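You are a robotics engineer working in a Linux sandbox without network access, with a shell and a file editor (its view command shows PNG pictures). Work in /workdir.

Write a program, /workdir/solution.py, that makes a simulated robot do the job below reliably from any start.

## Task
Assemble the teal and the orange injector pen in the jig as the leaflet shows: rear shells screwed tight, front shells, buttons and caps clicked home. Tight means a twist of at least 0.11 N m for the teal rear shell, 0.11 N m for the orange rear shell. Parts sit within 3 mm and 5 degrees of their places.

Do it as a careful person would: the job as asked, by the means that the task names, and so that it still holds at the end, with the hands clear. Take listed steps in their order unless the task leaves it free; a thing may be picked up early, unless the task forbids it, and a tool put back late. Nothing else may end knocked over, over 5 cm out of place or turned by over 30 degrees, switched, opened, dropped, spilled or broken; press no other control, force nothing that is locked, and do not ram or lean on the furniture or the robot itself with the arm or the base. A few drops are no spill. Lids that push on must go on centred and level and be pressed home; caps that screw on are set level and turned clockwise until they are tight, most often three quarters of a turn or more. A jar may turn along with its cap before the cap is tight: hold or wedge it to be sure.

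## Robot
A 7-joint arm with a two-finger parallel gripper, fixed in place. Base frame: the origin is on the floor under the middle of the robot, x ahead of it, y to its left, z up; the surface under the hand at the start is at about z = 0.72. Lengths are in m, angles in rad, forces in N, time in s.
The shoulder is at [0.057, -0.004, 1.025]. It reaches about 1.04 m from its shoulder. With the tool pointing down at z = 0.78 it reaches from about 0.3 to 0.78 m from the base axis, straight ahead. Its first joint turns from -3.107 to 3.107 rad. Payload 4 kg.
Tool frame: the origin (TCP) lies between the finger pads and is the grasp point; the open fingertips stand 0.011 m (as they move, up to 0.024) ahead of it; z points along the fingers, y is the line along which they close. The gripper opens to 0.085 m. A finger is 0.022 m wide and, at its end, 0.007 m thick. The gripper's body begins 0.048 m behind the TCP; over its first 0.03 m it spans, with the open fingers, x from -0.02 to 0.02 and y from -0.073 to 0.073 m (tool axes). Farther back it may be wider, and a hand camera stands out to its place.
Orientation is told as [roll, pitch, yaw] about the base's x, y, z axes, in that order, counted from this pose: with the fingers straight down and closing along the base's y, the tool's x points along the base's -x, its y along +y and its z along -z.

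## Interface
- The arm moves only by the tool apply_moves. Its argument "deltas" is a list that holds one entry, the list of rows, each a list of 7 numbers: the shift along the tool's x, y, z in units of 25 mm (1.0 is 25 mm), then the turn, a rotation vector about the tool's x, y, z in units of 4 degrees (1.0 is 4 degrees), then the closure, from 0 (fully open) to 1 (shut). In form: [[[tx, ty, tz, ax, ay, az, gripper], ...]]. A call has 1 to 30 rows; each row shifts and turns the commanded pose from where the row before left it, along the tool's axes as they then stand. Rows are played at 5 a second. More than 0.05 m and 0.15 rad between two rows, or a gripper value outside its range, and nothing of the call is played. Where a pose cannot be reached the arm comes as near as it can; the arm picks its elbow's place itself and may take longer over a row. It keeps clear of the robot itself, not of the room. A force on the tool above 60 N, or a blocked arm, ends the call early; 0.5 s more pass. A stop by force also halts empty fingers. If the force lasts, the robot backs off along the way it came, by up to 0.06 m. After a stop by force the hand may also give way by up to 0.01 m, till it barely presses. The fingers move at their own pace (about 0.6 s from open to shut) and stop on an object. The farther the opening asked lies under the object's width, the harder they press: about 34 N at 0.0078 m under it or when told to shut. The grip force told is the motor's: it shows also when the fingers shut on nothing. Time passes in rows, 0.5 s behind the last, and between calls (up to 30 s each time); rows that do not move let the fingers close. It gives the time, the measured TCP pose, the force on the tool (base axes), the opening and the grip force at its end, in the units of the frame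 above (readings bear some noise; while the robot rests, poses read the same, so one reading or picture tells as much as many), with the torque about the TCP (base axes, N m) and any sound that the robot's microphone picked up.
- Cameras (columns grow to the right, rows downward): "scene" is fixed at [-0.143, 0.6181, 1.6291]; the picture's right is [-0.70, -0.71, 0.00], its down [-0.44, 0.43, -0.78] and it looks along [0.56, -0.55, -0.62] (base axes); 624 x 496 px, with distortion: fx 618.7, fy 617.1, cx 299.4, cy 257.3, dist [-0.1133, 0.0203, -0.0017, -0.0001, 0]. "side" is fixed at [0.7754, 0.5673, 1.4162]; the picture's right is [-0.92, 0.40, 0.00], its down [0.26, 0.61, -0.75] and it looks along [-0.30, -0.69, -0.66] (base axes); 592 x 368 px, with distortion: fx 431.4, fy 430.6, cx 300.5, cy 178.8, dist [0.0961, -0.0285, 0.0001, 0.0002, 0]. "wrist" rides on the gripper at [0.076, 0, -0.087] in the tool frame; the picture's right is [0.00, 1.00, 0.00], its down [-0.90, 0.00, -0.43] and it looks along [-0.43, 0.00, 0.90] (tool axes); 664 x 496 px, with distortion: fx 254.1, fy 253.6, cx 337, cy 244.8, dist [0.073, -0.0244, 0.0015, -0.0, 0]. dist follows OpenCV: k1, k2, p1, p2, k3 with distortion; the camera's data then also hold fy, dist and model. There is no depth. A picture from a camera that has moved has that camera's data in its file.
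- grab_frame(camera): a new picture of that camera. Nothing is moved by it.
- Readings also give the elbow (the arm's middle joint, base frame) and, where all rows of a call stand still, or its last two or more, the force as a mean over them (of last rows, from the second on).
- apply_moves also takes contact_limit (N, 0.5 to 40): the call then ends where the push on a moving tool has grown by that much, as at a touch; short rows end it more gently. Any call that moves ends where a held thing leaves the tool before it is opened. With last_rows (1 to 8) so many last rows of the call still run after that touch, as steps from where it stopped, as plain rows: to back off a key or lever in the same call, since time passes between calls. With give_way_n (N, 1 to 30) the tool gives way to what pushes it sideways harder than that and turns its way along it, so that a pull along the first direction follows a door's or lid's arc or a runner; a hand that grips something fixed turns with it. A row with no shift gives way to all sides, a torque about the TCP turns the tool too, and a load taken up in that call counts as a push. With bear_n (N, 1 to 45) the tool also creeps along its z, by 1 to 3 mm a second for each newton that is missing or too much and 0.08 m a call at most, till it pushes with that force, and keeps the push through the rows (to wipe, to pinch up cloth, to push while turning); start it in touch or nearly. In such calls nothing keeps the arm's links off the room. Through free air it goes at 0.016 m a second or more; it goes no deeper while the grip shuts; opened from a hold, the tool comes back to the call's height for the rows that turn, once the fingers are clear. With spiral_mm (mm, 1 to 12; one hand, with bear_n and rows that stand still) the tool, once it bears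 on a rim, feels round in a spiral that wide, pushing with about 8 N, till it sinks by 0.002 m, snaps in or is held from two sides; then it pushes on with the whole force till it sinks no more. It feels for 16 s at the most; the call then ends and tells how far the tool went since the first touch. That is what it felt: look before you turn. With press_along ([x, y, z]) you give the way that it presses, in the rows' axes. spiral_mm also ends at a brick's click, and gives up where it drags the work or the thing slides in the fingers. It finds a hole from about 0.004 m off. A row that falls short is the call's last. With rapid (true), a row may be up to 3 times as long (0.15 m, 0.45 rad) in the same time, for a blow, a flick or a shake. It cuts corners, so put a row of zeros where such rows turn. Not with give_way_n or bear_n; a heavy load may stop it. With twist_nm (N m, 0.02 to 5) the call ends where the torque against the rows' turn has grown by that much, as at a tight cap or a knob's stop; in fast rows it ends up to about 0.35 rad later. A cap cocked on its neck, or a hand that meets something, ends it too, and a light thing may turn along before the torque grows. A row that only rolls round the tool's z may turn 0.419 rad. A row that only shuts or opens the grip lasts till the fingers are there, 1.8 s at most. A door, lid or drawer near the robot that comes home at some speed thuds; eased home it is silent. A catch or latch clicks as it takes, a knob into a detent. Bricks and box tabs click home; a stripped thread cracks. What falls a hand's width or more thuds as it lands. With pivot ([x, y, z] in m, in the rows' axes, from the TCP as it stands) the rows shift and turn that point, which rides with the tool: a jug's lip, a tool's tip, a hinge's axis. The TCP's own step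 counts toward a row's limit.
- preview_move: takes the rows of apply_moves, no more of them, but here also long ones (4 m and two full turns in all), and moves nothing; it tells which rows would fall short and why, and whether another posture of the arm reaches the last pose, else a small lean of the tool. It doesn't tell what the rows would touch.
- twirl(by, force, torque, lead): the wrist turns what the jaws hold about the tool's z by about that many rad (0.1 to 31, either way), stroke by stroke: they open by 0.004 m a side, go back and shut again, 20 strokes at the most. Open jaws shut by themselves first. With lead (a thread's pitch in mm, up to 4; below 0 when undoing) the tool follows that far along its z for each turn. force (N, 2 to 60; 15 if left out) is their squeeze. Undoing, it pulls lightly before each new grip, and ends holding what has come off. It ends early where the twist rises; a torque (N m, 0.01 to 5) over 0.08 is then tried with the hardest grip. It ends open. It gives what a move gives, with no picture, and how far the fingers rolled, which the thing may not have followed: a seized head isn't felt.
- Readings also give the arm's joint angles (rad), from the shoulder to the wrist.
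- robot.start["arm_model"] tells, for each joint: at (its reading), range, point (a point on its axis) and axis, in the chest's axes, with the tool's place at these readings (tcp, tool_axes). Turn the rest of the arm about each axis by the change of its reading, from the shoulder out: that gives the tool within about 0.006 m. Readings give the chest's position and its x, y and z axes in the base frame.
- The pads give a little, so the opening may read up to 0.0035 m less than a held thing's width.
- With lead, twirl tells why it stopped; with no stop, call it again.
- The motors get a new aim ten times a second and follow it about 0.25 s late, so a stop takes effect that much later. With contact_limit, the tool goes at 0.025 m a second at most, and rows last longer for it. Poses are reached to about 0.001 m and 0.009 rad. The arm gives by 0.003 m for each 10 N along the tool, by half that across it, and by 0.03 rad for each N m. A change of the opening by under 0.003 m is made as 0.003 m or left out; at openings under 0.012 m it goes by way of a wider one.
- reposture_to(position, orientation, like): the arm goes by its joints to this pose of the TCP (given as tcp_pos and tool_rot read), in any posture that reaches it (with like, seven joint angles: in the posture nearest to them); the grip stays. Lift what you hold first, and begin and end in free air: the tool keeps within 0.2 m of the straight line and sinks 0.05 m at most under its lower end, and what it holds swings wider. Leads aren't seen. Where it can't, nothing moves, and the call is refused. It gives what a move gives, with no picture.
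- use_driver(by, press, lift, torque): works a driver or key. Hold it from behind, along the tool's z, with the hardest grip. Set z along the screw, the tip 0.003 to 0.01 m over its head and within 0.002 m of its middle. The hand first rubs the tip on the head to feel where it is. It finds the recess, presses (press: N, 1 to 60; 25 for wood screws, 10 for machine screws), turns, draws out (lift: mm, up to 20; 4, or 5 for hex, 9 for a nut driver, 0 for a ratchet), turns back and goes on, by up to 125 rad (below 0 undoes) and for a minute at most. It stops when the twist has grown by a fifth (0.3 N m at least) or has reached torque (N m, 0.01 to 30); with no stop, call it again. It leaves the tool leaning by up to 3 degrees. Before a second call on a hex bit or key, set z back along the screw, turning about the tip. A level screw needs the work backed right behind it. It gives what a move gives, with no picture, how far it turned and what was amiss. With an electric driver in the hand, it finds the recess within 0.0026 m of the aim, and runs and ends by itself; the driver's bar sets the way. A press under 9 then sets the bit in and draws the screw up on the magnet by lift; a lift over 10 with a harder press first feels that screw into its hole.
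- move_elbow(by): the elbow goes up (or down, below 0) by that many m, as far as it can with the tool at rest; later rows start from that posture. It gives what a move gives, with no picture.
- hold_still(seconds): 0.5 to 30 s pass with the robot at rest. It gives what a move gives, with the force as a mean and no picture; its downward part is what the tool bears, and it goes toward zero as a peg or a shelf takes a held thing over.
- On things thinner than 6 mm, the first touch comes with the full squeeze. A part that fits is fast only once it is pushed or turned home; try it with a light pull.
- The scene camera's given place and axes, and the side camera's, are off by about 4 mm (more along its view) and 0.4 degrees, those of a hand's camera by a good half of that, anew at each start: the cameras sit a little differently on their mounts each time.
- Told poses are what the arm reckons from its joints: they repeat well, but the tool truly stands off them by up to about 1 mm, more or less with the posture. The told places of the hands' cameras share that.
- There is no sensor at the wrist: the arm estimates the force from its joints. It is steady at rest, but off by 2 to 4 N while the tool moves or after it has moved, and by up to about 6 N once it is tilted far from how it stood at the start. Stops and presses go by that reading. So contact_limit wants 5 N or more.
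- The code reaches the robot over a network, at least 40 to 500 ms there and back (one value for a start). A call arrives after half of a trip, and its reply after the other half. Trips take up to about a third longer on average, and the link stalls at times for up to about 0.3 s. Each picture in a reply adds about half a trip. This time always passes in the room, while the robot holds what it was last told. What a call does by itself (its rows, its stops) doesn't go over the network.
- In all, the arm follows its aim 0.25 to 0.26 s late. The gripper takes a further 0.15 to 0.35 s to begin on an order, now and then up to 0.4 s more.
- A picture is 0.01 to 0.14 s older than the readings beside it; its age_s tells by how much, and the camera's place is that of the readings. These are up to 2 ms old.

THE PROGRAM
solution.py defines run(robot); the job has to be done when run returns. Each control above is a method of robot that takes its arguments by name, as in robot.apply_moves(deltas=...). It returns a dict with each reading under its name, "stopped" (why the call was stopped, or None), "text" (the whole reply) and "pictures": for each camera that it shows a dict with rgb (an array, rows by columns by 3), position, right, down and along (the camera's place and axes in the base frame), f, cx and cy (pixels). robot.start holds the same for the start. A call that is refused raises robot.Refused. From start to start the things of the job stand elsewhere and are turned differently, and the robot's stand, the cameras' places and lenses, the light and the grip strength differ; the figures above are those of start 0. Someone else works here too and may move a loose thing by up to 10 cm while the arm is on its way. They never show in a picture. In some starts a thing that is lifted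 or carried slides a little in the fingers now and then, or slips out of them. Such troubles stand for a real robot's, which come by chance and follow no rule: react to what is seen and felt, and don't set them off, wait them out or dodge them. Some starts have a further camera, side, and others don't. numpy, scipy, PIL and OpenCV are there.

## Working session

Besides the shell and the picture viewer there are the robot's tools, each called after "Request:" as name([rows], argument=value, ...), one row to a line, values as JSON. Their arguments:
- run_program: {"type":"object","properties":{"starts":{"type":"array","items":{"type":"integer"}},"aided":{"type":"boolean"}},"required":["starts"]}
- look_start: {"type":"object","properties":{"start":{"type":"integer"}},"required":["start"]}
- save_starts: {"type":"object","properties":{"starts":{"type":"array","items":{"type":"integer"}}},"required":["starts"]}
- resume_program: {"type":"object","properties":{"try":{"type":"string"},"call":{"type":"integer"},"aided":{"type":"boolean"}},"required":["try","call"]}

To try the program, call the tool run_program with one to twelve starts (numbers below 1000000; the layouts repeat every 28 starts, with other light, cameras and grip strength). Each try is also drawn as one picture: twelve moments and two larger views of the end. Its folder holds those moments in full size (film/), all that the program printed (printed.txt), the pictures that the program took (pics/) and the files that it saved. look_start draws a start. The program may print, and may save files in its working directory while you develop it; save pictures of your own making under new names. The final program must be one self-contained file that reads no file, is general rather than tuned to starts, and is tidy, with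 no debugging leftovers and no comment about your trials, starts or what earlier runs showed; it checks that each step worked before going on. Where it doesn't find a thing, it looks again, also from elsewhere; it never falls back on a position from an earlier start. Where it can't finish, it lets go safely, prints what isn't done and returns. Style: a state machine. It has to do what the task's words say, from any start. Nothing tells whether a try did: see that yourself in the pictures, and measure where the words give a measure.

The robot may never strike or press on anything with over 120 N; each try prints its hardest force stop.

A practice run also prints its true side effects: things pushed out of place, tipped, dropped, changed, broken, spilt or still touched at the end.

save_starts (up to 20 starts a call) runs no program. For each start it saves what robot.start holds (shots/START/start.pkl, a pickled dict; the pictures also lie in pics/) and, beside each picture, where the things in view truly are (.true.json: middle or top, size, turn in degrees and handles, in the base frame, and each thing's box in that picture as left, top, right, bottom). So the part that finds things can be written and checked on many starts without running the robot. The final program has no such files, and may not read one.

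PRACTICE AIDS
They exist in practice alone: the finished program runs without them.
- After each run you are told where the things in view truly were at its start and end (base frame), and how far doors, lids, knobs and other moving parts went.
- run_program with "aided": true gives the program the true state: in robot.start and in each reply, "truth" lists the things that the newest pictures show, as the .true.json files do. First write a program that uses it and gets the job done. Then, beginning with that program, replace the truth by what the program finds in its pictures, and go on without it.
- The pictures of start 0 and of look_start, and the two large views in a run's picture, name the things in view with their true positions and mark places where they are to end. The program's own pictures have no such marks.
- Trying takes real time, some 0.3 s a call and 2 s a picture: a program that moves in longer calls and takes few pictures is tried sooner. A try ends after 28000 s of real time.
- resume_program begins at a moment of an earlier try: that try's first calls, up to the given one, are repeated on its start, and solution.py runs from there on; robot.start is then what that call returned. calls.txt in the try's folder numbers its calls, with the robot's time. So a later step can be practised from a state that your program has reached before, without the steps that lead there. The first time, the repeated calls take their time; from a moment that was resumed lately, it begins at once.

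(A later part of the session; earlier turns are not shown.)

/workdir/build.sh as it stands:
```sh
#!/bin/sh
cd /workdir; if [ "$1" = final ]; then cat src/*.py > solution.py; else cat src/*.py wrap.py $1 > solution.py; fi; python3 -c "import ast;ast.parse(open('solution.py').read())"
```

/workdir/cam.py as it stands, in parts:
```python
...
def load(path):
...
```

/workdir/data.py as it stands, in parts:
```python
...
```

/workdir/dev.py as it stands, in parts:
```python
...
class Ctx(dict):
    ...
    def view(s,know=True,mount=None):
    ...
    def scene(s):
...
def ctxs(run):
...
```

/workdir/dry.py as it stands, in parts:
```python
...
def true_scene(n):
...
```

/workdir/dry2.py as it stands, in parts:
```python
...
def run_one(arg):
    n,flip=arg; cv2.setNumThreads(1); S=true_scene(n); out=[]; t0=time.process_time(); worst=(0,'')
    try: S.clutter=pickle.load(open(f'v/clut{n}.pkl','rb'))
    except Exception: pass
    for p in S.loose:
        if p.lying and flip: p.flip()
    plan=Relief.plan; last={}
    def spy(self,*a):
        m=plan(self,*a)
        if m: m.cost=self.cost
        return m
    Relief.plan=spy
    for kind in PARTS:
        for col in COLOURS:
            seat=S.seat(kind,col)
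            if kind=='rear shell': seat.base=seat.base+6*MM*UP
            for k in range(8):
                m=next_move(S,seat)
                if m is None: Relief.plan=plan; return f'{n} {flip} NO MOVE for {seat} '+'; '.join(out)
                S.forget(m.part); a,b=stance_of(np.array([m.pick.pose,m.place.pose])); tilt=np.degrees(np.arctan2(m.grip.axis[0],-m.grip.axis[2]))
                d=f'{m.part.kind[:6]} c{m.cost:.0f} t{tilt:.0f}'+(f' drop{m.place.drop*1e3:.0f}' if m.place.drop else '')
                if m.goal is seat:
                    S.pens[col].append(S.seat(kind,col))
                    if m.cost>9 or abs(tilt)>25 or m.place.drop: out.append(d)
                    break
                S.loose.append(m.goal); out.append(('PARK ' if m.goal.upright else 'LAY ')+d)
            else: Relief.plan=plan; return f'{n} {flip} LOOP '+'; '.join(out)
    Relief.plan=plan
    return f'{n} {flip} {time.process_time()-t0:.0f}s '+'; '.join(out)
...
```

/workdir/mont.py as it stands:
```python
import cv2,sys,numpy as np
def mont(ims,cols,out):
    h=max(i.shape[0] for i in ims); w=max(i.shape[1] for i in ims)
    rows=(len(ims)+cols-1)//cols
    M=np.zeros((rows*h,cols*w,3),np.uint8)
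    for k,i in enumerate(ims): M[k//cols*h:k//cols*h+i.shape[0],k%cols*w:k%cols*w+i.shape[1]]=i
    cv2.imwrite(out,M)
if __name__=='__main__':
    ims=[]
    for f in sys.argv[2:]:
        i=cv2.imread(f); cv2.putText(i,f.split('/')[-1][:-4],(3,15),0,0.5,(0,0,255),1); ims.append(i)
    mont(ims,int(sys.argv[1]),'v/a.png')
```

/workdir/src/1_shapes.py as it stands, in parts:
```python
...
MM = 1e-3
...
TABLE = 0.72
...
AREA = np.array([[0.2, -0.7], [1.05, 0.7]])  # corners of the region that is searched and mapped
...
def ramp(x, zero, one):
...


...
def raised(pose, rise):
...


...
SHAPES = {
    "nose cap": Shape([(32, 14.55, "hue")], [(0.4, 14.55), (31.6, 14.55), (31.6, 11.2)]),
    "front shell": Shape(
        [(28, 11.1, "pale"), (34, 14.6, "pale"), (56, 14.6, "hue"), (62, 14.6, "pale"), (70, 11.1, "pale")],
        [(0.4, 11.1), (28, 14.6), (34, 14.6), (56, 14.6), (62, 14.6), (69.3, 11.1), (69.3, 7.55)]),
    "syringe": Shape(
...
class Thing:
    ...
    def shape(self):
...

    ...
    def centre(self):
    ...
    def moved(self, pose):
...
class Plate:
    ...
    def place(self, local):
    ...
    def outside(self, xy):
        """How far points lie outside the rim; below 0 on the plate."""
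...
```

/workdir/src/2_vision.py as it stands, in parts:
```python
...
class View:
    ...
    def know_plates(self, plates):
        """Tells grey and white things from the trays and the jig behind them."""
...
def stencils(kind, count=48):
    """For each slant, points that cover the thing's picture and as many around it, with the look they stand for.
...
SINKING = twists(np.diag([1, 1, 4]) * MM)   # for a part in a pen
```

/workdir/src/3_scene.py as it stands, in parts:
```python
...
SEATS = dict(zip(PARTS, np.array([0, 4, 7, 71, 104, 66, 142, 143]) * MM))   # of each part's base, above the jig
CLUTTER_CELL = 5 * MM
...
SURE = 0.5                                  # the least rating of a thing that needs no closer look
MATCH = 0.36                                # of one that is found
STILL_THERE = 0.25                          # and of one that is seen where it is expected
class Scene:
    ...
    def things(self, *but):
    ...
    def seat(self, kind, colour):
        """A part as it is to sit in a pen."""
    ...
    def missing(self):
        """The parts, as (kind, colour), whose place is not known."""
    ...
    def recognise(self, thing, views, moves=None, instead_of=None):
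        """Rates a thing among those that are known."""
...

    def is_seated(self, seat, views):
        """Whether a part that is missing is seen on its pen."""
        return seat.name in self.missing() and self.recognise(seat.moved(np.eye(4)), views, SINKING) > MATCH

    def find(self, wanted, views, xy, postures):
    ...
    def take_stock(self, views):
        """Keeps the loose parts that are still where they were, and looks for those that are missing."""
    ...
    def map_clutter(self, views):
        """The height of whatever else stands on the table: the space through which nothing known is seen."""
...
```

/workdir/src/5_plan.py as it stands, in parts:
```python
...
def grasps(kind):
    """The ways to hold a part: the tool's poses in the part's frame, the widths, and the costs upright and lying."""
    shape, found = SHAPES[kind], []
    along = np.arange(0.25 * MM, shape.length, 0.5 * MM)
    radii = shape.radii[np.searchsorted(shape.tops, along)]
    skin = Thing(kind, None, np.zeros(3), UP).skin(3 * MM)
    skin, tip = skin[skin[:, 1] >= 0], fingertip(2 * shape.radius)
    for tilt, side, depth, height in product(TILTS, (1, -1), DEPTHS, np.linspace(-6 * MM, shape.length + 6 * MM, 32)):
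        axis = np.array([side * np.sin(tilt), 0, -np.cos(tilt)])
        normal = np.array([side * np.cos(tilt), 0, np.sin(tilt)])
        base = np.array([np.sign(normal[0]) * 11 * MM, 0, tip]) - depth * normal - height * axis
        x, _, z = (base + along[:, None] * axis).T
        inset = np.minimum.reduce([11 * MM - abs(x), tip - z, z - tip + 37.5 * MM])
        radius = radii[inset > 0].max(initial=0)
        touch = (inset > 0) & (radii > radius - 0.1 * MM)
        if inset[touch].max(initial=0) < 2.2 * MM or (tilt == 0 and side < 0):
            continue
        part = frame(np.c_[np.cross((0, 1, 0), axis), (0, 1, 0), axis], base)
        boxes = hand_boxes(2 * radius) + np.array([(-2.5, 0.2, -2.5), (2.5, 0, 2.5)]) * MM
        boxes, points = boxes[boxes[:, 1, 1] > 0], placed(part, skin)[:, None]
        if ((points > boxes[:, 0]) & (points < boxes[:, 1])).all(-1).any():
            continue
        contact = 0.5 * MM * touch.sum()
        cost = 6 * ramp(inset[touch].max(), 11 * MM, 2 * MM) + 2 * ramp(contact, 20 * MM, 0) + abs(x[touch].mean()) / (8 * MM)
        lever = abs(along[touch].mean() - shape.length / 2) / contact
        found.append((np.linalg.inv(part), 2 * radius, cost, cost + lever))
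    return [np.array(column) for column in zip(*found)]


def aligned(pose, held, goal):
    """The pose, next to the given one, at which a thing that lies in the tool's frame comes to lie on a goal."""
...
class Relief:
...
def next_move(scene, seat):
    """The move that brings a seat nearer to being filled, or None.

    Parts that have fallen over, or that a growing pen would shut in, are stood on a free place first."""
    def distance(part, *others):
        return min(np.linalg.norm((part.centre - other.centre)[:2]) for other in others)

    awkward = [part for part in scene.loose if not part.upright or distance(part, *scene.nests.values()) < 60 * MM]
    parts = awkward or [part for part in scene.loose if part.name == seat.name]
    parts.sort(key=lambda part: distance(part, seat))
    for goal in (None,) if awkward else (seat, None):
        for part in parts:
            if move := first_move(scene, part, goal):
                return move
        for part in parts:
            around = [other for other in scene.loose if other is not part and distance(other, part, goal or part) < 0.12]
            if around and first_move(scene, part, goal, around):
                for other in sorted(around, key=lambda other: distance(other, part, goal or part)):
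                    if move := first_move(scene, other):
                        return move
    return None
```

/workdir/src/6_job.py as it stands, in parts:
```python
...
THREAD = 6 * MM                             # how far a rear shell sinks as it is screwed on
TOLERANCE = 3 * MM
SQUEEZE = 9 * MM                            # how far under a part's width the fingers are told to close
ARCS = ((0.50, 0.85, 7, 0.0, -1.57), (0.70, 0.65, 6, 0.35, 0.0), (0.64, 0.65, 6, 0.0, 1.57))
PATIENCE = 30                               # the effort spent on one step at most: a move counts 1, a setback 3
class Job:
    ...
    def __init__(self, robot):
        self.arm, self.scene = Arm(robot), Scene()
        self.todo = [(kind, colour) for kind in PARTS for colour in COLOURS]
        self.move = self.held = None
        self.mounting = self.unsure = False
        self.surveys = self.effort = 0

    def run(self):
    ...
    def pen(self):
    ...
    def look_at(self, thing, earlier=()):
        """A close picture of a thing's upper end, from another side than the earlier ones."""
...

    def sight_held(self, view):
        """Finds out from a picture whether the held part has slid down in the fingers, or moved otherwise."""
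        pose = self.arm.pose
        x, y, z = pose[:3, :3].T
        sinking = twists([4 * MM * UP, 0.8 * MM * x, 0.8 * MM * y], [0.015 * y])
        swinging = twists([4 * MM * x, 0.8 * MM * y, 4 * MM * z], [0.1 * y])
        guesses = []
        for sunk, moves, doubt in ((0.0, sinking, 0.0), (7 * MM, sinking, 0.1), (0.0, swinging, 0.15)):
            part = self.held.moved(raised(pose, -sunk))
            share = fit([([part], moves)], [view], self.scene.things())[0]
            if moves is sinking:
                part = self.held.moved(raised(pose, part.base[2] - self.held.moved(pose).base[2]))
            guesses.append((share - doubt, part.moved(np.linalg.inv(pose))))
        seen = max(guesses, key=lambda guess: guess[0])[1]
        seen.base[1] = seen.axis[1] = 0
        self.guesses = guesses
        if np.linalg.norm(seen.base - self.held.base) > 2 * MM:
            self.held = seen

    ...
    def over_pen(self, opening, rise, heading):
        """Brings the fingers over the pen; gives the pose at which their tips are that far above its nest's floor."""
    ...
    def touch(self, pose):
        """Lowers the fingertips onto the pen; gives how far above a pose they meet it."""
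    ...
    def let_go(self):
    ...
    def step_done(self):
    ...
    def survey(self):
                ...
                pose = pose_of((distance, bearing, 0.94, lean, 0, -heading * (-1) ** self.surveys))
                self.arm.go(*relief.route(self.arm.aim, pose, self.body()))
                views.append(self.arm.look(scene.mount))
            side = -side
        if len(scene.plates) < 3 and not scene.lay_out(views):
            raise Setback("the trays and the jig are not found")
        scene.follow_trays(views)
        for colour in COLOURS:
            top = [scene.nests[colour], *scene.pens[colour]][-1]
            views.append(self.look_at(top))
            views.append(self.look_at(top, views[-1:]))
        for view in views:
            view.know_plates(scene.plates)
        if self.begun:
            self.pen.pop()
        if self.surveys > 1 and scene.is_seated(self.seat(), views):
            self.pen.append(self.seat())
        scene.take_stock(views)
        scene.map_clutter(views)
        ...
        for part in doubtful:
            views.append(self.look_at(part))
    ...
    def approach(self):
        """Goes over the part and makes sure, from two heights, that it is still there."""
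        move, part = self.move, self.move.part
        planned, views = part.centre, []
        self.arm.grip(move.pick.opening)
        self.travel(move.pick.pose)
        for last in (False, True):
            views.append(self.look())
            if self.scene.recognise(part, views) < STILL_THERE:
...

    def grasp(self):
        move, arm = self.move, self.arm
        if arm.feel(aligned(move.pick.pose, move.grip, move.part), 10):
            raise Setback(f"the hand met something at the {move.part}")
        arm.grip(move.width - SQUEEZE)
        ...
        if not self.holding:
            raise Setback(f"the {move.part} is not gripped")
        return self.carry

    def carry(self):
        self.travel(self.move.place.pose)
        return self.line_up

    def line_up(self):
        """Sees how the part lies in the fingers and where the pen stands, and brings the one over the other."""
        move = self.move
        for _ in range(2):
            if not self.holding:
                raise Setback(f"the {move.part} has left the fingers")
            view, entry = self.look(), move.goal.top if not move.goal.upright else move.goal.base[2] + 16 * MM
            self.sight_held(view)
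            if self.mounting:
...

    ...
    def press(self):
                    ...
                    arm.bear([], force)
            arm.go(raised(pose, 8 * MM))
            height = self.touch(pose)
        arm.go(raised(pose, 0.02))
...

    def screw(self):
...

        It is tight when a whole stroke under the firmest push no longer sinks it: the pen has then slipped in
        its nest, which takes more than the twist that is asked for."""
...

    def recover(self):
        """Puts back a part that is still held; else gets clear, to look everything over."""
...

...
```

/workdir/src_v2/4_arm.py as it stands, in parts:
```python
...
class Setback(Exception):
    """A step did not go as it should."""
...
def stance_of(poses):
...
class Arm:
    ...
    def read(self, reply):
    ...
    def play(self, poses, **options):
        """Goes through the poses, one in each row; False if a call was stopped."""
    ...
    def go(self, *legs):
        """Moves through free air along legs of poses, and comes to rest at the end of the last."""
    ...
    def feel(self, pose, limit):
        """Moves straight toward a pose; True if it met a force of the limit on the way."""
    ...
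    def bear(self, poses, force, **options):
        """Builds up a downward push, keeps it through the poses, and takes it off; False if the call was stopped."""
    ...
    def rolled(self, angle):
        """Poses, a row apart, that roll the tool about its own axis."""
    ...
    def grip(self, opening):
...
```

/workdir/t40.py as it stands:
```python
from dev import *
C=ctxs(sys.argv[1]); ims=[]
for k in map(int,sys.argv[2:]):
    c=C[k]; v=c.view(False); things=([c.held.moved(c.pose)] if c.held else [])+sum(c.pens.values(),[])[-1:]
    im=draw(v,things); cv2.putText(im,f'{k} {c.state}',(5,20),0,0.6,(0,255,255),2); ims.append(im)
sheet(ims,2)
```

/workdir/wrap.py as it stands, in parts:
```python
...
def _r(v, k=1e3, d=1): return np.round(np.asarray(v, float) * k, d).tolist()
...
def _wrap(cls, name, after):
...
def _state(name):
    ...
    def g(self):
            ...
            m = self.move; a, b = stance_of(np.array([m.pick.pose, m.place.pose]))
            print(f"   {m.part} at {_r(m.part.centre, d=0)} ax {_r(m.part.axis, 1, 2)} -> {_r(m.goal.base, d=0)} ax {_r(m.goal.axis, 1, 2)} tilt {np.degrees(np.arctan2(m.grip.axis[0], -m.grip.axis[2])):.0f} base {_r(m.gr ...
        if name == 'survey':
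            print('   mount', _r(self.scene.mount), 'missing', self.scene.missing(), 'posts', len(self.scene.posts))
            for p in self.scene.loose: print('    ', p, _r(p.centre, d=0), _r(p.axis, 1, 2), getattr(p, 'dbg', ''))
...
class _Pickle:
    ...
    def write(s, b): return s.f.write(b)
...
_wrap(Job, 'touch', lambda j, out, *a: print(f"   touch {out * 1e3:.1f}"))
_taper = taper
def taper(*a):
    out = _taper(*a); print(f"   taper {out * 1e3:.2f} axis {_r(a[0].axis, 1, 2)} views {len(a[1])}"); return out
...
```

```bash
cd /workdir && cat > t45.py <<'E'
from dev import *
from multiprocessing import Pool
VAR=((7.3,[(0.7,7.3),(33.3,7.3)]),(7.6,[]),(7.6,[(0.3,7.6),(33.7,7.6)]),(7.6,[(0.3,7.6)]),(7.5,[(0.3,7.5)]))
def one(run):
    cv2.setNumThreads(1)
    C=ctxs(run); first=[k for k in C if C[k].state!='survey'][0]; S=C[first].scene()
    views=[C[k].view(False,S.mount) for k in range(1,20)]
    for v in views: v.know_plates(S.plates)
    sh=SHAPES['spring']; out=[]
    for p in S.loose:
        if p.kind=='spring':
            row=[]
            for rad,r in VAR:
                sh.rims=np.array(r).reshape(-1,2)*MM; sh.radii[:]=rad*MM; sh.radius=rad*MM; stencils.cache_clear(); q=p.moved(np.eye(4))
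                row.append(f"{S.recognise(q,views,None,p):.2f} {q.dbg[:2]}")
            out.append(' | '.join(row))
    return run,out
if __name__=='__main__':
    with Pool(2) as P:
        for run,out in P.imap(one,[r[5:] for r in sorted(glob.glob('runs/022_start*'))]):
            for r in out: print(run[4:].ljust(8),r)
E
OMP_NUM_THREADS=1 python3 t45.py
```

```text
start1   0.44 (0.81, 0.24) | 0.46 (0.82, 0.25) | 0.43 (0.83, 0.23) | 0.38 (0.81, 0.18) | 0.38 (0.77, 0.19)
start1   0.43 (0.78, 0.24) | 0.51 (0.85, 0.31) | 0.43 (0.78, 0.23) | 0.42 (0.8, 0.22) | 0.41 (0.77, 0.22)
start15  0.57 (0.88, 0.36) | 0.52 (0.91, 0.3) | 0.54 (0.9, 0.32) | 0.52 (0.92, 0.29) | 0.52 (0.9, 0.3)
start15  0.60 (0.81, 0.45) | 0.55 (0.86, 0.35) | 0.57 (0.85, 0.38) | 0.53 (0.86, 0.32) | 0.53 (0.82, 0.34)
start16  0.61 (0.86, 0.43) | 0.52 (0.89, 0.3) | 0.58 (0.87, 0.39) | 0.55 (0.89, 0.34) | 0.55 (0.9, 0.34)
start16  0.57 (0.81, 0.4) | 0.58 (0.75, 0.46) | 0.61 (0.76, 0.49) | 0.52 (0.62, 0.43) | 0.52 (0.66, 0.41)
start17  0.55 (0.62, 0.48) | 0.60 (0.63, 0.57) | 0.58 (0.63, 0.53) | 0.61 (0.63, 0.59) | 0.61 (0.64, 0.57)
start17  0.53 (0.71, 0.4) | 0.61 (0.75, 0.49) | 0.51 (0.74, 0.35) | 0.55 (0.76, 0.41) | 0.55 (0.73, 0.41)
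start20  0.56 (0.87, 0.36) | 0.54 (0.88, 0.33) | 0.53 (0.87, 0.32) | 0.49 (0.92, 0.26) | 0.49 (0.91, 0.26)
start20  0.47 (0.57, 0.38) | 0.46 (0.58, 0.37) | 0.44 (0.57, 0.34) | 0.50 (0.58, 0.43) | 0.49 (0.57, 0.42)
start23  0.56 (0.66, 0.47) | 0.55 (0.69, 0.44) | 0.54 (0.69, 0.43) | 0.56 (0.69, 0.46) | 0.53 (0.63, 0.45)
start23  0.45 (0.49, 0.42) | 0.42 (0.49, 0.36) | 0.43 (0.48, 0.38) | 0.46 (0.52, 0.4) | 0.44 (0.49, 0.39)
start24  0.54 (0.86, 0.34) | 0.55 (0.92, 0.34) | 0.50 (0.87, 0.28) | 0.51 (0.91, 0.28) | 0.51 (0.9, 0.29)
start24  0.55 (0.85, 0.36) | 0.53 (0.92, 0.31) | 0.52 (0.86, 0.32) | 0.46 (0.86, 0.24) | 0.46 (0.83, 0.25)
start26  0.60 (0.7, 0.52) | 0.65 (0.7, 0.6) | 0.60 (0.7, 0.52) | 0.63 (0.7, 0.56) | 0.63 (0.72, 0.55)
start26  0.48 (0.6, 0.39) | 0.47 (0.61, 0.37) | 0.52 (0.65, 0.41) | 0.50 (0.62, 0.4) | 0.50 (0.62, 0.4)
start3   0.55 (0.74, 0.41) | 0.59 (0.84, 0.41) | 0.53 (0.73, 0.39) | 0.46 (0.64, 0.33) | 0.47 (0.66, 0.33)
start3   0.49 (0.52, 0.47) | 0.59 (0.6, 0.57) | 0.51 (0.61, 0.42) | 0.55 (0.61, 0.5) | 0.54 (0.57, 0.5)
start6   0.58 (0.87, 0.39) | 0.56 (0.92, 0.34) | 0.60 (0.9, 0.39) | 0.57 (0.92, 0.35) | 0.58 (0.9, 0.37)
start6   0.52 (0.66, 0.41) | 0.55 (0.76, 0.4) | 0.52 (0.75, 0.37) | 0.53 (0.77, 0.36) | 0.52 (0.74, 0.36)
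```

```bash
cd /workdir && python3 - <<'E'
p='src/5_plan.py'; s=open(p).read()
s=s.replace('''    along = np.arange(0.25 * MM, shape.length, 0.5 * MM)
''','''    frail = 3 * MM if kind == "spring" else 0.0         # its last coils give no hold
    along = np.arange(frail + 0.25 * MM, shape.length - frail, 0.5 * MM)
''')
s=s.replace('''        if inset[touch].max(initial=0) < 2.2 * MM or (tilt == 0 and side < 0):''','''        hold = inset[touch].max(initial=0)
        if hold < 2.8 * MM or (tilt == 0 and side < 0):''')
s=s.replace('''        cost = 6 * ramp(inset[touch].max(), 11 * MM, 2 * MM) + 2 * ramp(contact, 20 * MM, 0) + abs(x[touch].mean()) / (8 * MM)
''','''        cost = (6 * ramp(hold, 11 * MM, 2 * MM) + 4 * ramp(hold, 6 * MM, 3 * MM) + 2 * ramp(contact, 20 * MM, 0)
                + abs(x[touch].mean()) / (8 * MM))
''')
open(p,'w').write(s)
p='dry2.py'; s=open(p).read()
s=s.replace('''d=f'{m.part.kind[:6]} c{m.cost:.0f} t{tilt:.0f}\'''','''d=f'{m.part.kind[:6]} d{min(np.linalg.norm((m.part.centre-q.base)[:2]) for q in S.nests.values())*1e3:.0f} c{m.cost:.0f} t{tilt:.0f}\'''')
s=s.replace("m.cost>9 or","m.cost>7 or")
open(p,'w').write(s)
E
export OMP_NUM_THREADS=1; time python3 dry2.py 2>&1 | cut -c1-260
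```

```text
0 0 15s PARK syring d8 c2 t0; trigge d288 c8 t0; trigge d227 c7 t0
1 0 14s PARK plunge d33 c0 t0; PARK syring d28 c2 t0; trigge d220 c8 t0; trigge d211 c8 t0
2 0 8s trigge d271 c8 t0; trigge d279 c8 t0
3 0 7s PARK spring d6 c2 t0; trigge d238 c8 t0; trigge d220 c8 t0
4 0 10s PARK plunge d37 c0 t0; PARK syring d59 c2 t0; trigge d282 c8 t0; trigge d248 c8 t0
5 0 6s spring d296 c7 t30; trigge d308 c8 t0; trigge d246 c8 t0
6 0 14s LAY plunge d210 c9 t-90; PARK plunge d135 c23 t60; trigge d236 c8 t0; trigge d250 c8 t0
7 0 11s PARK syring d37 c2 t0; PARK plunge d54 c3 t20; spring d121 c8 t0; trigge d295 c8 t0; trigge d267 c8 t0
8 0 8s PARK plunge d50 c0 t0; trigge d324 c8 t0; trigge d225 c8 t0
9 0 8s trigge d290 c8 t0; trigge d258 c8 t0
10 0 7s trigge d235 c8 t0; trigge d224 c8 t0
11 0 9s PARK plunge d9 c0 t0; PARK syring d7 c2 t0; PARK plunge d47 c0 t0; trigge d233 c8 t0
12 0 7s trigge d245 c8 t0
13 0 8s PARK plunge d25 c0 t0; trigge d258 c8 t0; trigge d225 c8 t0
14 0 9s trigge d305 c8 t0; trigge d283 c8 t0
15 0 11s LAY plunge d88 c7 t90; PARK plunge d131 c16 t50; trigge d301 c9 t0; trigge d203 c8 t0
16 0 9s PARK plunge d26 c0 t0; PARK spring d317 c16 t60; syring d325 c8 t20; trigge d283 c8 t0; trigge d301 c8 t0
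17 0 10s PARK syring d54 c2 t0; spring d221 c16 t20; trigge d269 c8 t0; trigge d289 c10 t0
18 0 6s PARK plunge d30 c0 t0; trigge d248 c8 t0; trigge d255 c8 t0
19 0 9s PARK spring d28 c2 t0; trigge d251 c8 t0; trigge d236 c8 t0
20 0 12s PARK spring d31 c2 t0; PARK plunge d31 c0 t0; syring d282 c9 t30; spring d91 c8 t-20; trigge d272 c8 t0; trigge d273 c8 t0
21 0 7s rear s d288 c4 t30; trigge d275 c8 t0; trigge d254 c9 t0
22 0 9s trigge d221 c8 t0; trigge d224 c8 t0
23 0 10s PARK spring d38 c1 t0; PARK spring d30 c2 t0; syring d319 c8 t30; syring d108 c10 t-30; trigge d254 c8 t0; trigge d278 c8 t0
24 0 11s PARK syring d32 c2 t0; syring d178 c8 t30; spring d71 c11 t10; rear s d255 c4 t30; trigge d271 c10 t10; trigge d296 c7 t0
25 0 6s trigge d219 c8 t0; trigge d268 c8 t0
26 0 9s PARK spring d30 c2 t0; PARK spring d64 c17 t-50; trigge d260 c8 t0; trigge d266 c8 t0
27 0 7s PARK plunge d52 c0 t0; trigge d221 c8 t0; trigge d251 c8 t0
6 1 16s LAY plunge d210 c9 t90; PARK plunge d135 c23 t60; trigge d236 c8 t0; trigge d250 c8 t0
15 1 9s LAY plunge d88 c7 t-90; PARK plunge d131 c16 t50; trigge d301 c9 t0; trigge d203 c8 t0
16 1 12s PARK plunge d26 c0 t0; LAY spring d317 c7 t-90; PARK spring d179 c16 t-30; syring d325 c8 t20; trigge d283 c8 t0; trigge d301 c8 t0
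26 1 12s PARK spring d30 c2 t0; LAY spring d64 c8 t-90; PARK spring d354 c17 t-40; trigge d260 c8 t0; trigge d266 c8 t0
real	2m38.694s
user	5m1.784s
sys	0m5.811s
```

```bash
cd /workdir && cat > t46.py <<'E'
from dry import *
for n,xy in ((17,(.543,-.104)),(24,(.783,.178))):
    S=true_scene(n); S.clutter=pickle.load(open(f'v/clut{n}.pkl','rb'))
    p=min(S.loose,key=lambda p:np.linalg.norm(p.centre[:2]-xy)); print(n,p,p.centre)
    for q in S.things(p):
        d=np.linalg.norm((q.centre-p.centre)[:2])
        if d<.11: print('   ',q,np.round((q.centre-p.centre)[:2]*1e3),round(d*1e3),round(q.top,3))
    print('   plates',[round(pl.outside(p.centre[:2])*1e3) for pl in S.plates])
    i,j=np.int32((p.centre[:2]-AREA[0])/CLUTTER_CELL); print(np.int32((S.clutter[i-8:i+9,j-8:j+9]-TABLE)*1e3).max())
E
OMP_NUM_THREADS=1 python3 t46.py; python3 t40.py 022_start17 74 104 2>&1 | tail -1
```

```text
17 spring [ 0.543 -0.102  0.737]
    stud [-14. -96.] 97 0.737
    orange nest [32. 52.] 61 0.748
    plunger rod [ 49. -26.] 55 0.778
    orange safety cap [-14. -96.] 97 0.754
   plates [254, 57, 12]
0
24 spring [0.784 0.179 0.737]
    teal nest [-59. -39.] 71 0.748
    teal syringe [74. 79.] 108 0.802
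    orange syringe [-56. -71.] 90 0.814
   plates [60, 208, 19]
0
```

View /workdir/v/a.png

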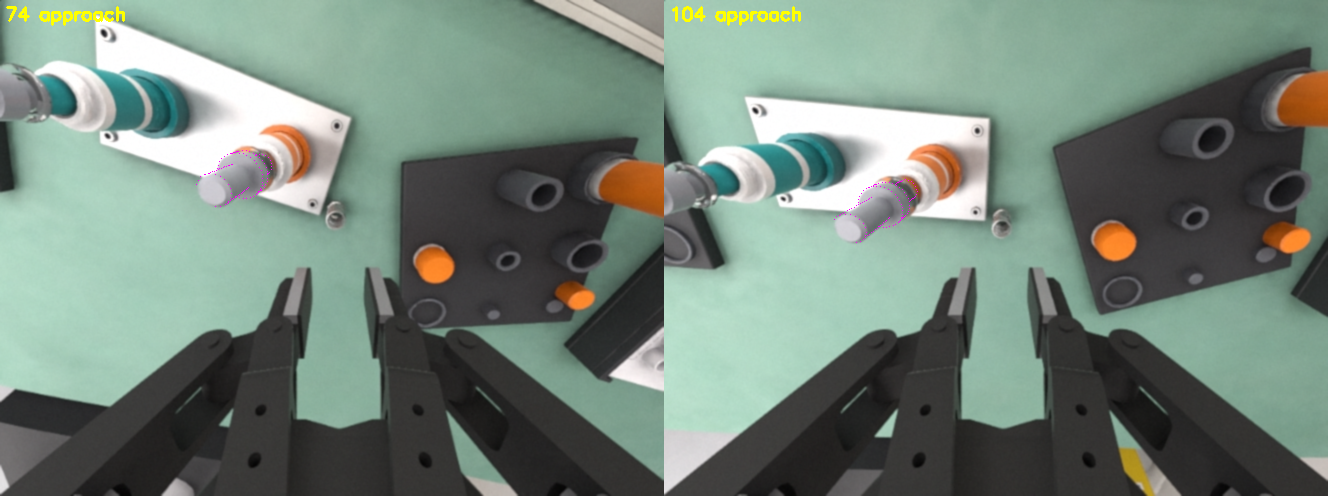

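```bash
cd /workdir && python3 - <<'E'
p='src/5_plan.py'; s=open(p).read()
s=s.replace('''    awkward = [part for part in scene.loose if not part.upright or distance(part, *scene.nests.values()) < 60 * MM]
''','''    awkward = [part for part in scene.loose
               if not part.upright or distance(part, *scene.nests.values()) < 55 * MM + SEATS[part.kind] / 4]
''')
open(p,'w').write(s)

p='src/3_scene.py'; s=open(p).read()
s=s.replace('''    def is_seated(self, seat, views):
        """Whether a part that is missing is seen on its pen."""
        return seat.name in self.missing() and self.recognise(seat.moved(np.eye(4)), views, SINKING) > MATCH
''','''    def is_seated(self, seat, views, least):
        """Whether a part that is missing is seen on its pen, with a rating above least."""
        return seat.name in self.missing() and self.recognise(seat.moved(np.eye(4)), views, SINKING) > least
''')
open(p,'w').write(s)

p='src/6_job.py'; s=open(p).read()
a=s.index('        if self.surveys > 1 and scene.is_seated'); b=s.index('        self.unsure = False\n        return self.choose')
s=s[:a]+'''        self.update_scene(views, MATCH)
        for part in [part for part in scene.loose if not part.upright or scene.recognise(part, views) < SURE]:
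            views += self.look_round(part)
        self.update_scene(views, STILL_THERE)
'''+s[b:]
s=s.replace('''            top = [scene.nests[colour], *scene.pens[colour]][-1]
            views.append(self.look_at(top))
            views.append(self.look_at(top, views[-1:]))
''','''            views += self.look_round([scene.nests[colour], *scene.pens[colour]][-1])
''')
s=s.replace('''    def sight_held(self, view):''','''    def look_round(self, thing):
        first = self.look_at(thing)
        return [first, self.look_at(thing, [first])]

    def update_scene(self, views, least):
        """Takes stock of the table. The part whose turn it is counts as on its pen if it rates above least there."""
        if self.move and self.scene.is_seated(self.seat(), views, least):
            self.pen.append(self.seat())
        self.scene.take_stock(views)
        self.scene.map_clutter(views)

    def sight_held(self, view):''')
s=s.replace('''        """Goes over the part and makes sure, from two heights, that it is still there."""
        move, part = self.move, self.move.part
        planned, views = part.centre, []
        self.arm.grip(move.pick.opening)
''','''        """Goes over the part and makes sure, from two heights, that it is still there.

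        A spring shows no sharp rim, so it takes pictures from its sides as well to place it."""
        move, part = self.move, self.move.part
        self.arm.grip(move.pick.opening)
        planned, views = part.centre, self.look_round(part) if part.kind == "spring" else []
''')
s=s.replace('''        move, arm = self.move, self.arm
        if arm.feel(aligned(move.pick.pose, move.grip, move.part), 10):''','''        move, arm = self.move, self.arm
        self.tare = arm.force[2]
        if arm.feel(aligned(move.pick.pose, move.grip, move.part), 10):''')
s=s.replace('''            raise Setback(f"the {move.part} is not gripped")
        return self.carry
''','''            raise Setback(f"the {move.part} is not gripped")
        return self.lift

    def lift(self):
        """Raises the part a little and weighs it. One that is wedged brings its tray along, and is set down again."""
        start = self.arm.pose
        for height in (15 * MM, 30 * MM, 45 * MM):
            self.arm.go(raised(start, height))
            if self.tare - self.arm.force[2] < OVERWEIGHT:
                return self.carry
        self.arm.go(start)
        self.let_go()
        self.effort += PATIENCE // 4
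        raise Setback(f"the {self.move.part} is stuck fast")
''')
s=s.replace('''SQUEEZE = 9 * MM ''','''OVERWEIGHT = 3.0                            # N, far more than a part weighs
SQUEEZE = 9 * MM ''')
s=s.replace('''        self.surveys = self.effort = 0
''','''        self.surveys = self.effort = self.tare = 0
''')
s=s.replace('''        for _ in range(2):
            views.append(self.look_at(part, views))
            seen = part.moved(np.eye(4))
            if self.scene.recognise(seen, views, SINKING if self.mounting else None, part) > MATCH:''','''        for least in (MATCH, STILL_THERE if self.mounting else MATCH):
            views.append(self.look_at(part, views))
            seen = part.moved(np.eye(4))
            if self.scene.recognise(seen, views, SINKING if self.mounting else None, part) > least:''')
s=s.replace('''            arm.go(raised(pose, 8 * MM))
            height = self.touch(pose)''','''            arm.go(raised(pose, 12 * MM))
            height = self.touch(pose)''')
a=s.index('        It is tight when a whole stroke'); b=s.index('    def recover(self)')
s=s[:a]+'''        It is tight when it is down and a second whole stroke under the firmest push no longer sinks it: the pen
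        has then slipped in its nest, which takes more than the twist that is asked for."""
        arm, shell = self.arm, self.pen[-1]
        stub, heading, firm = 2 * shell.shape.radii[-1], 2.6, 0
        pose = self.over_pen(stub + 7 * MM, SEATS[shell.kind] + shell.shape.bottoms[-1], heading)
        height = self.touch(pose)
        for _ in range(9):
            if not -TOLERANCE < height < THREAD + TOLERANCE:
                break
            arm.grip(0.0)
            if abs(arm.opening - stub) > 2.5 * MM:
                raise Setback(f"the stub of the {shell} is not gripped")
            force = 12 if height > 5 * MM else 25 if height > 2.4 * MM else 38
            firm += arm.bear(arm.rolled(2 * heading), force, twist_nm=0.6) and force == 38
            arm.grip(stub + 7 * MM)
            arm.go(raised(arm.aim, 20 * MM))
            arm.play(arm.rolled(stance_of(arm.aim[None])[0, 5] - heading))
            arm.go(raised(pose, height + 11 * MM))
            before, height = height, self.touch(pose)
            if firm > 1 and height < 2 * MM and before - height < 0.7 * MM:
                arm.go(raised(pose, 0.025))
                shell.base = self.scene.seat(*self.todo[0]).base
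                return self.step_done()
        raise Setback(f"the {shell} does not screw down")

'''+s[b:]
open(p,'w').write(s)

p='wrap.py'; s=open(p).read()
s=s.replace("        if name == 'survey':\n","        if name == 'lift': print(f'   load {self.tare - self.arm.force[2]:.1f}')\n        if name == 'survey':\n")
s=s.replace("{_r(m.place.drop)} pick","{_r(m.place.drop)} cost {getattr(m, 'cost', 0):.1f} pick")
s=s.replace("_taper = taper\n","_wrap(Relief, 'plan', lambda r, m, *a: m and setattr(m, 'cost', r.cost))\n_taper = taper\n")
open(p,'w').write(s)
E
grep -n "firm" src/6_job.py; export OMP_NUM_THREADS=1; python3 dry2.py 17 24 7 20 23 2>&1 | cut -c1-260
```

```text
330:        It is tight when it is down and a second whole stroke under the firmest push no longer sinks it: the pen
333:        stub, heading, firm = 2 * shell.shape.radii[-1], 2.6, 0
343:            firm += arm.bear(arm.rolled(2 * heading), force, twist_nm=0.6) and force == 38
349:            if firm > 1 and height < 2 * MM and before - height < 0.7 * MM:
17 0 19s PARK syring d54 c2 t0; PARK spring d61 c1 t0; spring d221 c16 t20; trigge d269 c8 t0; trigge d289 c10 t0
17 1 20s PARK syring d54 c2 t0; PARK spring d61 c1 t0; spring d221 c16 t20; trigge d269 c8 t0; trigge d289 c10 t0
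24 0 7s PARK syring d32 c2 t0; PARK spring d71 c2 t20; syring d178 c8 t30; rear s d255 c4 t30; trigge d271 c10 t10; trigge d296 c7 t0
24 1 7s PARK syring d32 c2 t0; PARK spring d71 c2 t20; syring d178 c8 t30; rear s d255 c4 t30; trigge d271 c10 t10; trigge d296 c7 t0
7 0 10s PARK syring d37 c2 t0; PARK plunge d54 c3 t20; PARK spring d78 c0 t0; spring d121 c8 t0; trigge d295 c8 t0; trigge d267 c8 t0
7 1 10s PARK syring d37 c2 t0; PARK plunge d54 c3 t20; PARK spring d78 c0 t0; spring d121 c8 t0; trigge d295 c8 t0; trigge d267 c8 t0
20 0 12s PARK spring d31 c2 t0; PARK plunge d31 c0 t0; syring d282 c9 t30; spring d91 c8 t-20; trigge d272 c8 t0; trigge d273 c8 t0
20 1 14s PARK spring d31 c2 t0; PARK plunge d31 c0 t0; syring d282 c9 t30; spring d91 c8 t-20; trigge d272 c8 t0; trigge d273 c8 t0
23 0 9s PARK spring d38 c1 t0; PARK spring d30 c2 t0; syring d319 c8 t30; syring d108 c10 t-30; trigge d254 c8 t0; trigge d278 c8 t0
23 1 9s PARK spring d38 c1 t0; PARK spring d30 c2 t0; syring d319 c8 t30; syring d108 c10 t-30; trigge d254 c8 t0; trigge d278 c8 t0
```

```bash
cd /workdir && ./build.sh && cat > t46.py <<'E'
from dry import *
for n in (17,):
    S=true_scene(n); S.clutter=pickle.load(open(f'v/clut{n}.pkl','rb'))
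    for p in S.loose:
      if p.kind=='spring':
        print(n,p,p.centre)
        for q in S.things(p):
            d=np.linalg.norm((q.centre-p.centre)[:2])
            if d<.11: print('   ',q,np.round((q.centre-p.centre)[:2]*1e3),round(d*1e3),round(q.top,3))
        print('   plates',[round(pl.outside(p.centre[:2])*1e3) for pl in S.plates])
        i,j=np.int32((p.centre[:2]-AREA[0])/CLUTTER_CELL); print(np.int32((S.clutter[i-8:i+9,j-8:j+9]-TABLE)*1e3).max())
E
OMP_NUM_THREADS=1 python3 t46.py; grep -A14 "choose.*'spring', 'orange'" runs/022_start17/printed.txt | cut -c1-220
```

```text
17 spring [0.603 0.259 0.749]
    stud [-45. -82.] 94 0.737
    peg [-106.  -21.] 108 0.744
    short tube [-44. -22.] 49 0.748
    tall tube [ 18. -23.] 29 0.768
    socket [-43.  38.] 57 0.748
    socket [19. 37.] 42 0.748
    teal front shell [-43.  38.] 57 0.802
    teal rear shell [19. 36.] 41 0.816
    teal safety cap [-45. -82.] 94 0.754
   plates [-41, 361, 179]
0
17 spring [ 0.543 -0.102  0.737]
    stud [-14. -96.] 97 0.737
    orange nest [32. 52.] 61 0.748
    plunger rod [ 49. -26.] 55 0.778
    orange safety cap [-14. -96.] 97 0.754
   plates [254, 57, 12]
0
choose [call 330 t 657.9 cpu 120] ('spring', 'orange')
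   spring at [602.0, 258.0, 749.0] ax [0.0, 0.0, 1.0] -> [576.0, -51.0, 836.0] ax [0.0, 0.0, 1.0] tilt 20 base [-15.0, 0.0, 53.0] room [12.0, 12.0] drop 0.0 pick [0.09, 0.34, 1.31] place [0.25, 0.25, 0.79]
approach [call 330 t 657.9 cpu 131] 
      call 331 t 670.9 rows 1 {} p [473.7, 84.9, 884.9] F [0.2, -1.5, -0.2] Mz 0.11 w 26.8 ff 0.1  
   pic 111 recognise spring 0.58 (0.7, 0.48, 1.0) base [602.0, 257.2, 732.0] true-est [1.0, 1.8, 0.0] tilt 0 yaw -84.0 
   pic 112 recognise spring 0.52 (0.64, 0.43, 2.0) base [603.2, 257.1, 732.0] true-est [-0.2, 1.9, 0.0] tilt 0 yaw -84.0 
grasp [call 335 t 676.5 cpu 132] 
      call 336 t 678.8 rows 2 {'contact_limit': 10} p [603.6, 253.3, 786.9] F [-1.2, 0.3, -0.1] Mz -0.05 w 26.8 ff 0.1  
      call 337 t 680.2 rows 1 {} p [603.6, 253.2, 787.2] F [-1.1, 0.2, 0.2] Mz -0.05 w 15.2 ff 24.0  
carry [call 337 t 680.2 cpu 132] 
line_up [call 338 t 684.2 cpu 132] 
   pic 113 held 0.53/2.6 0.43/4.1 0.37/2.5 now [-0.7, 0.0, 2.5] true-est [1.3, 1.3, 1.5] tilt 1 yaw -142.0
   pic 113 pen [576.1, -51.0] true-est [-0.1, 1.0, 0.0] tilt 0 yaw -58.0
   pic 114 held 0.52/2.1 0.39/3.7 0.36/2.9 now [-0.7, 0.0, 2.5] true-est [1.0, 2.1, 1.5] tilt 1 yaw -142.0
   pic 114 pen [575.8, -51.0] true-est [0.2, 1.0, 0.0] tilt 0 yaw -58.0
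```

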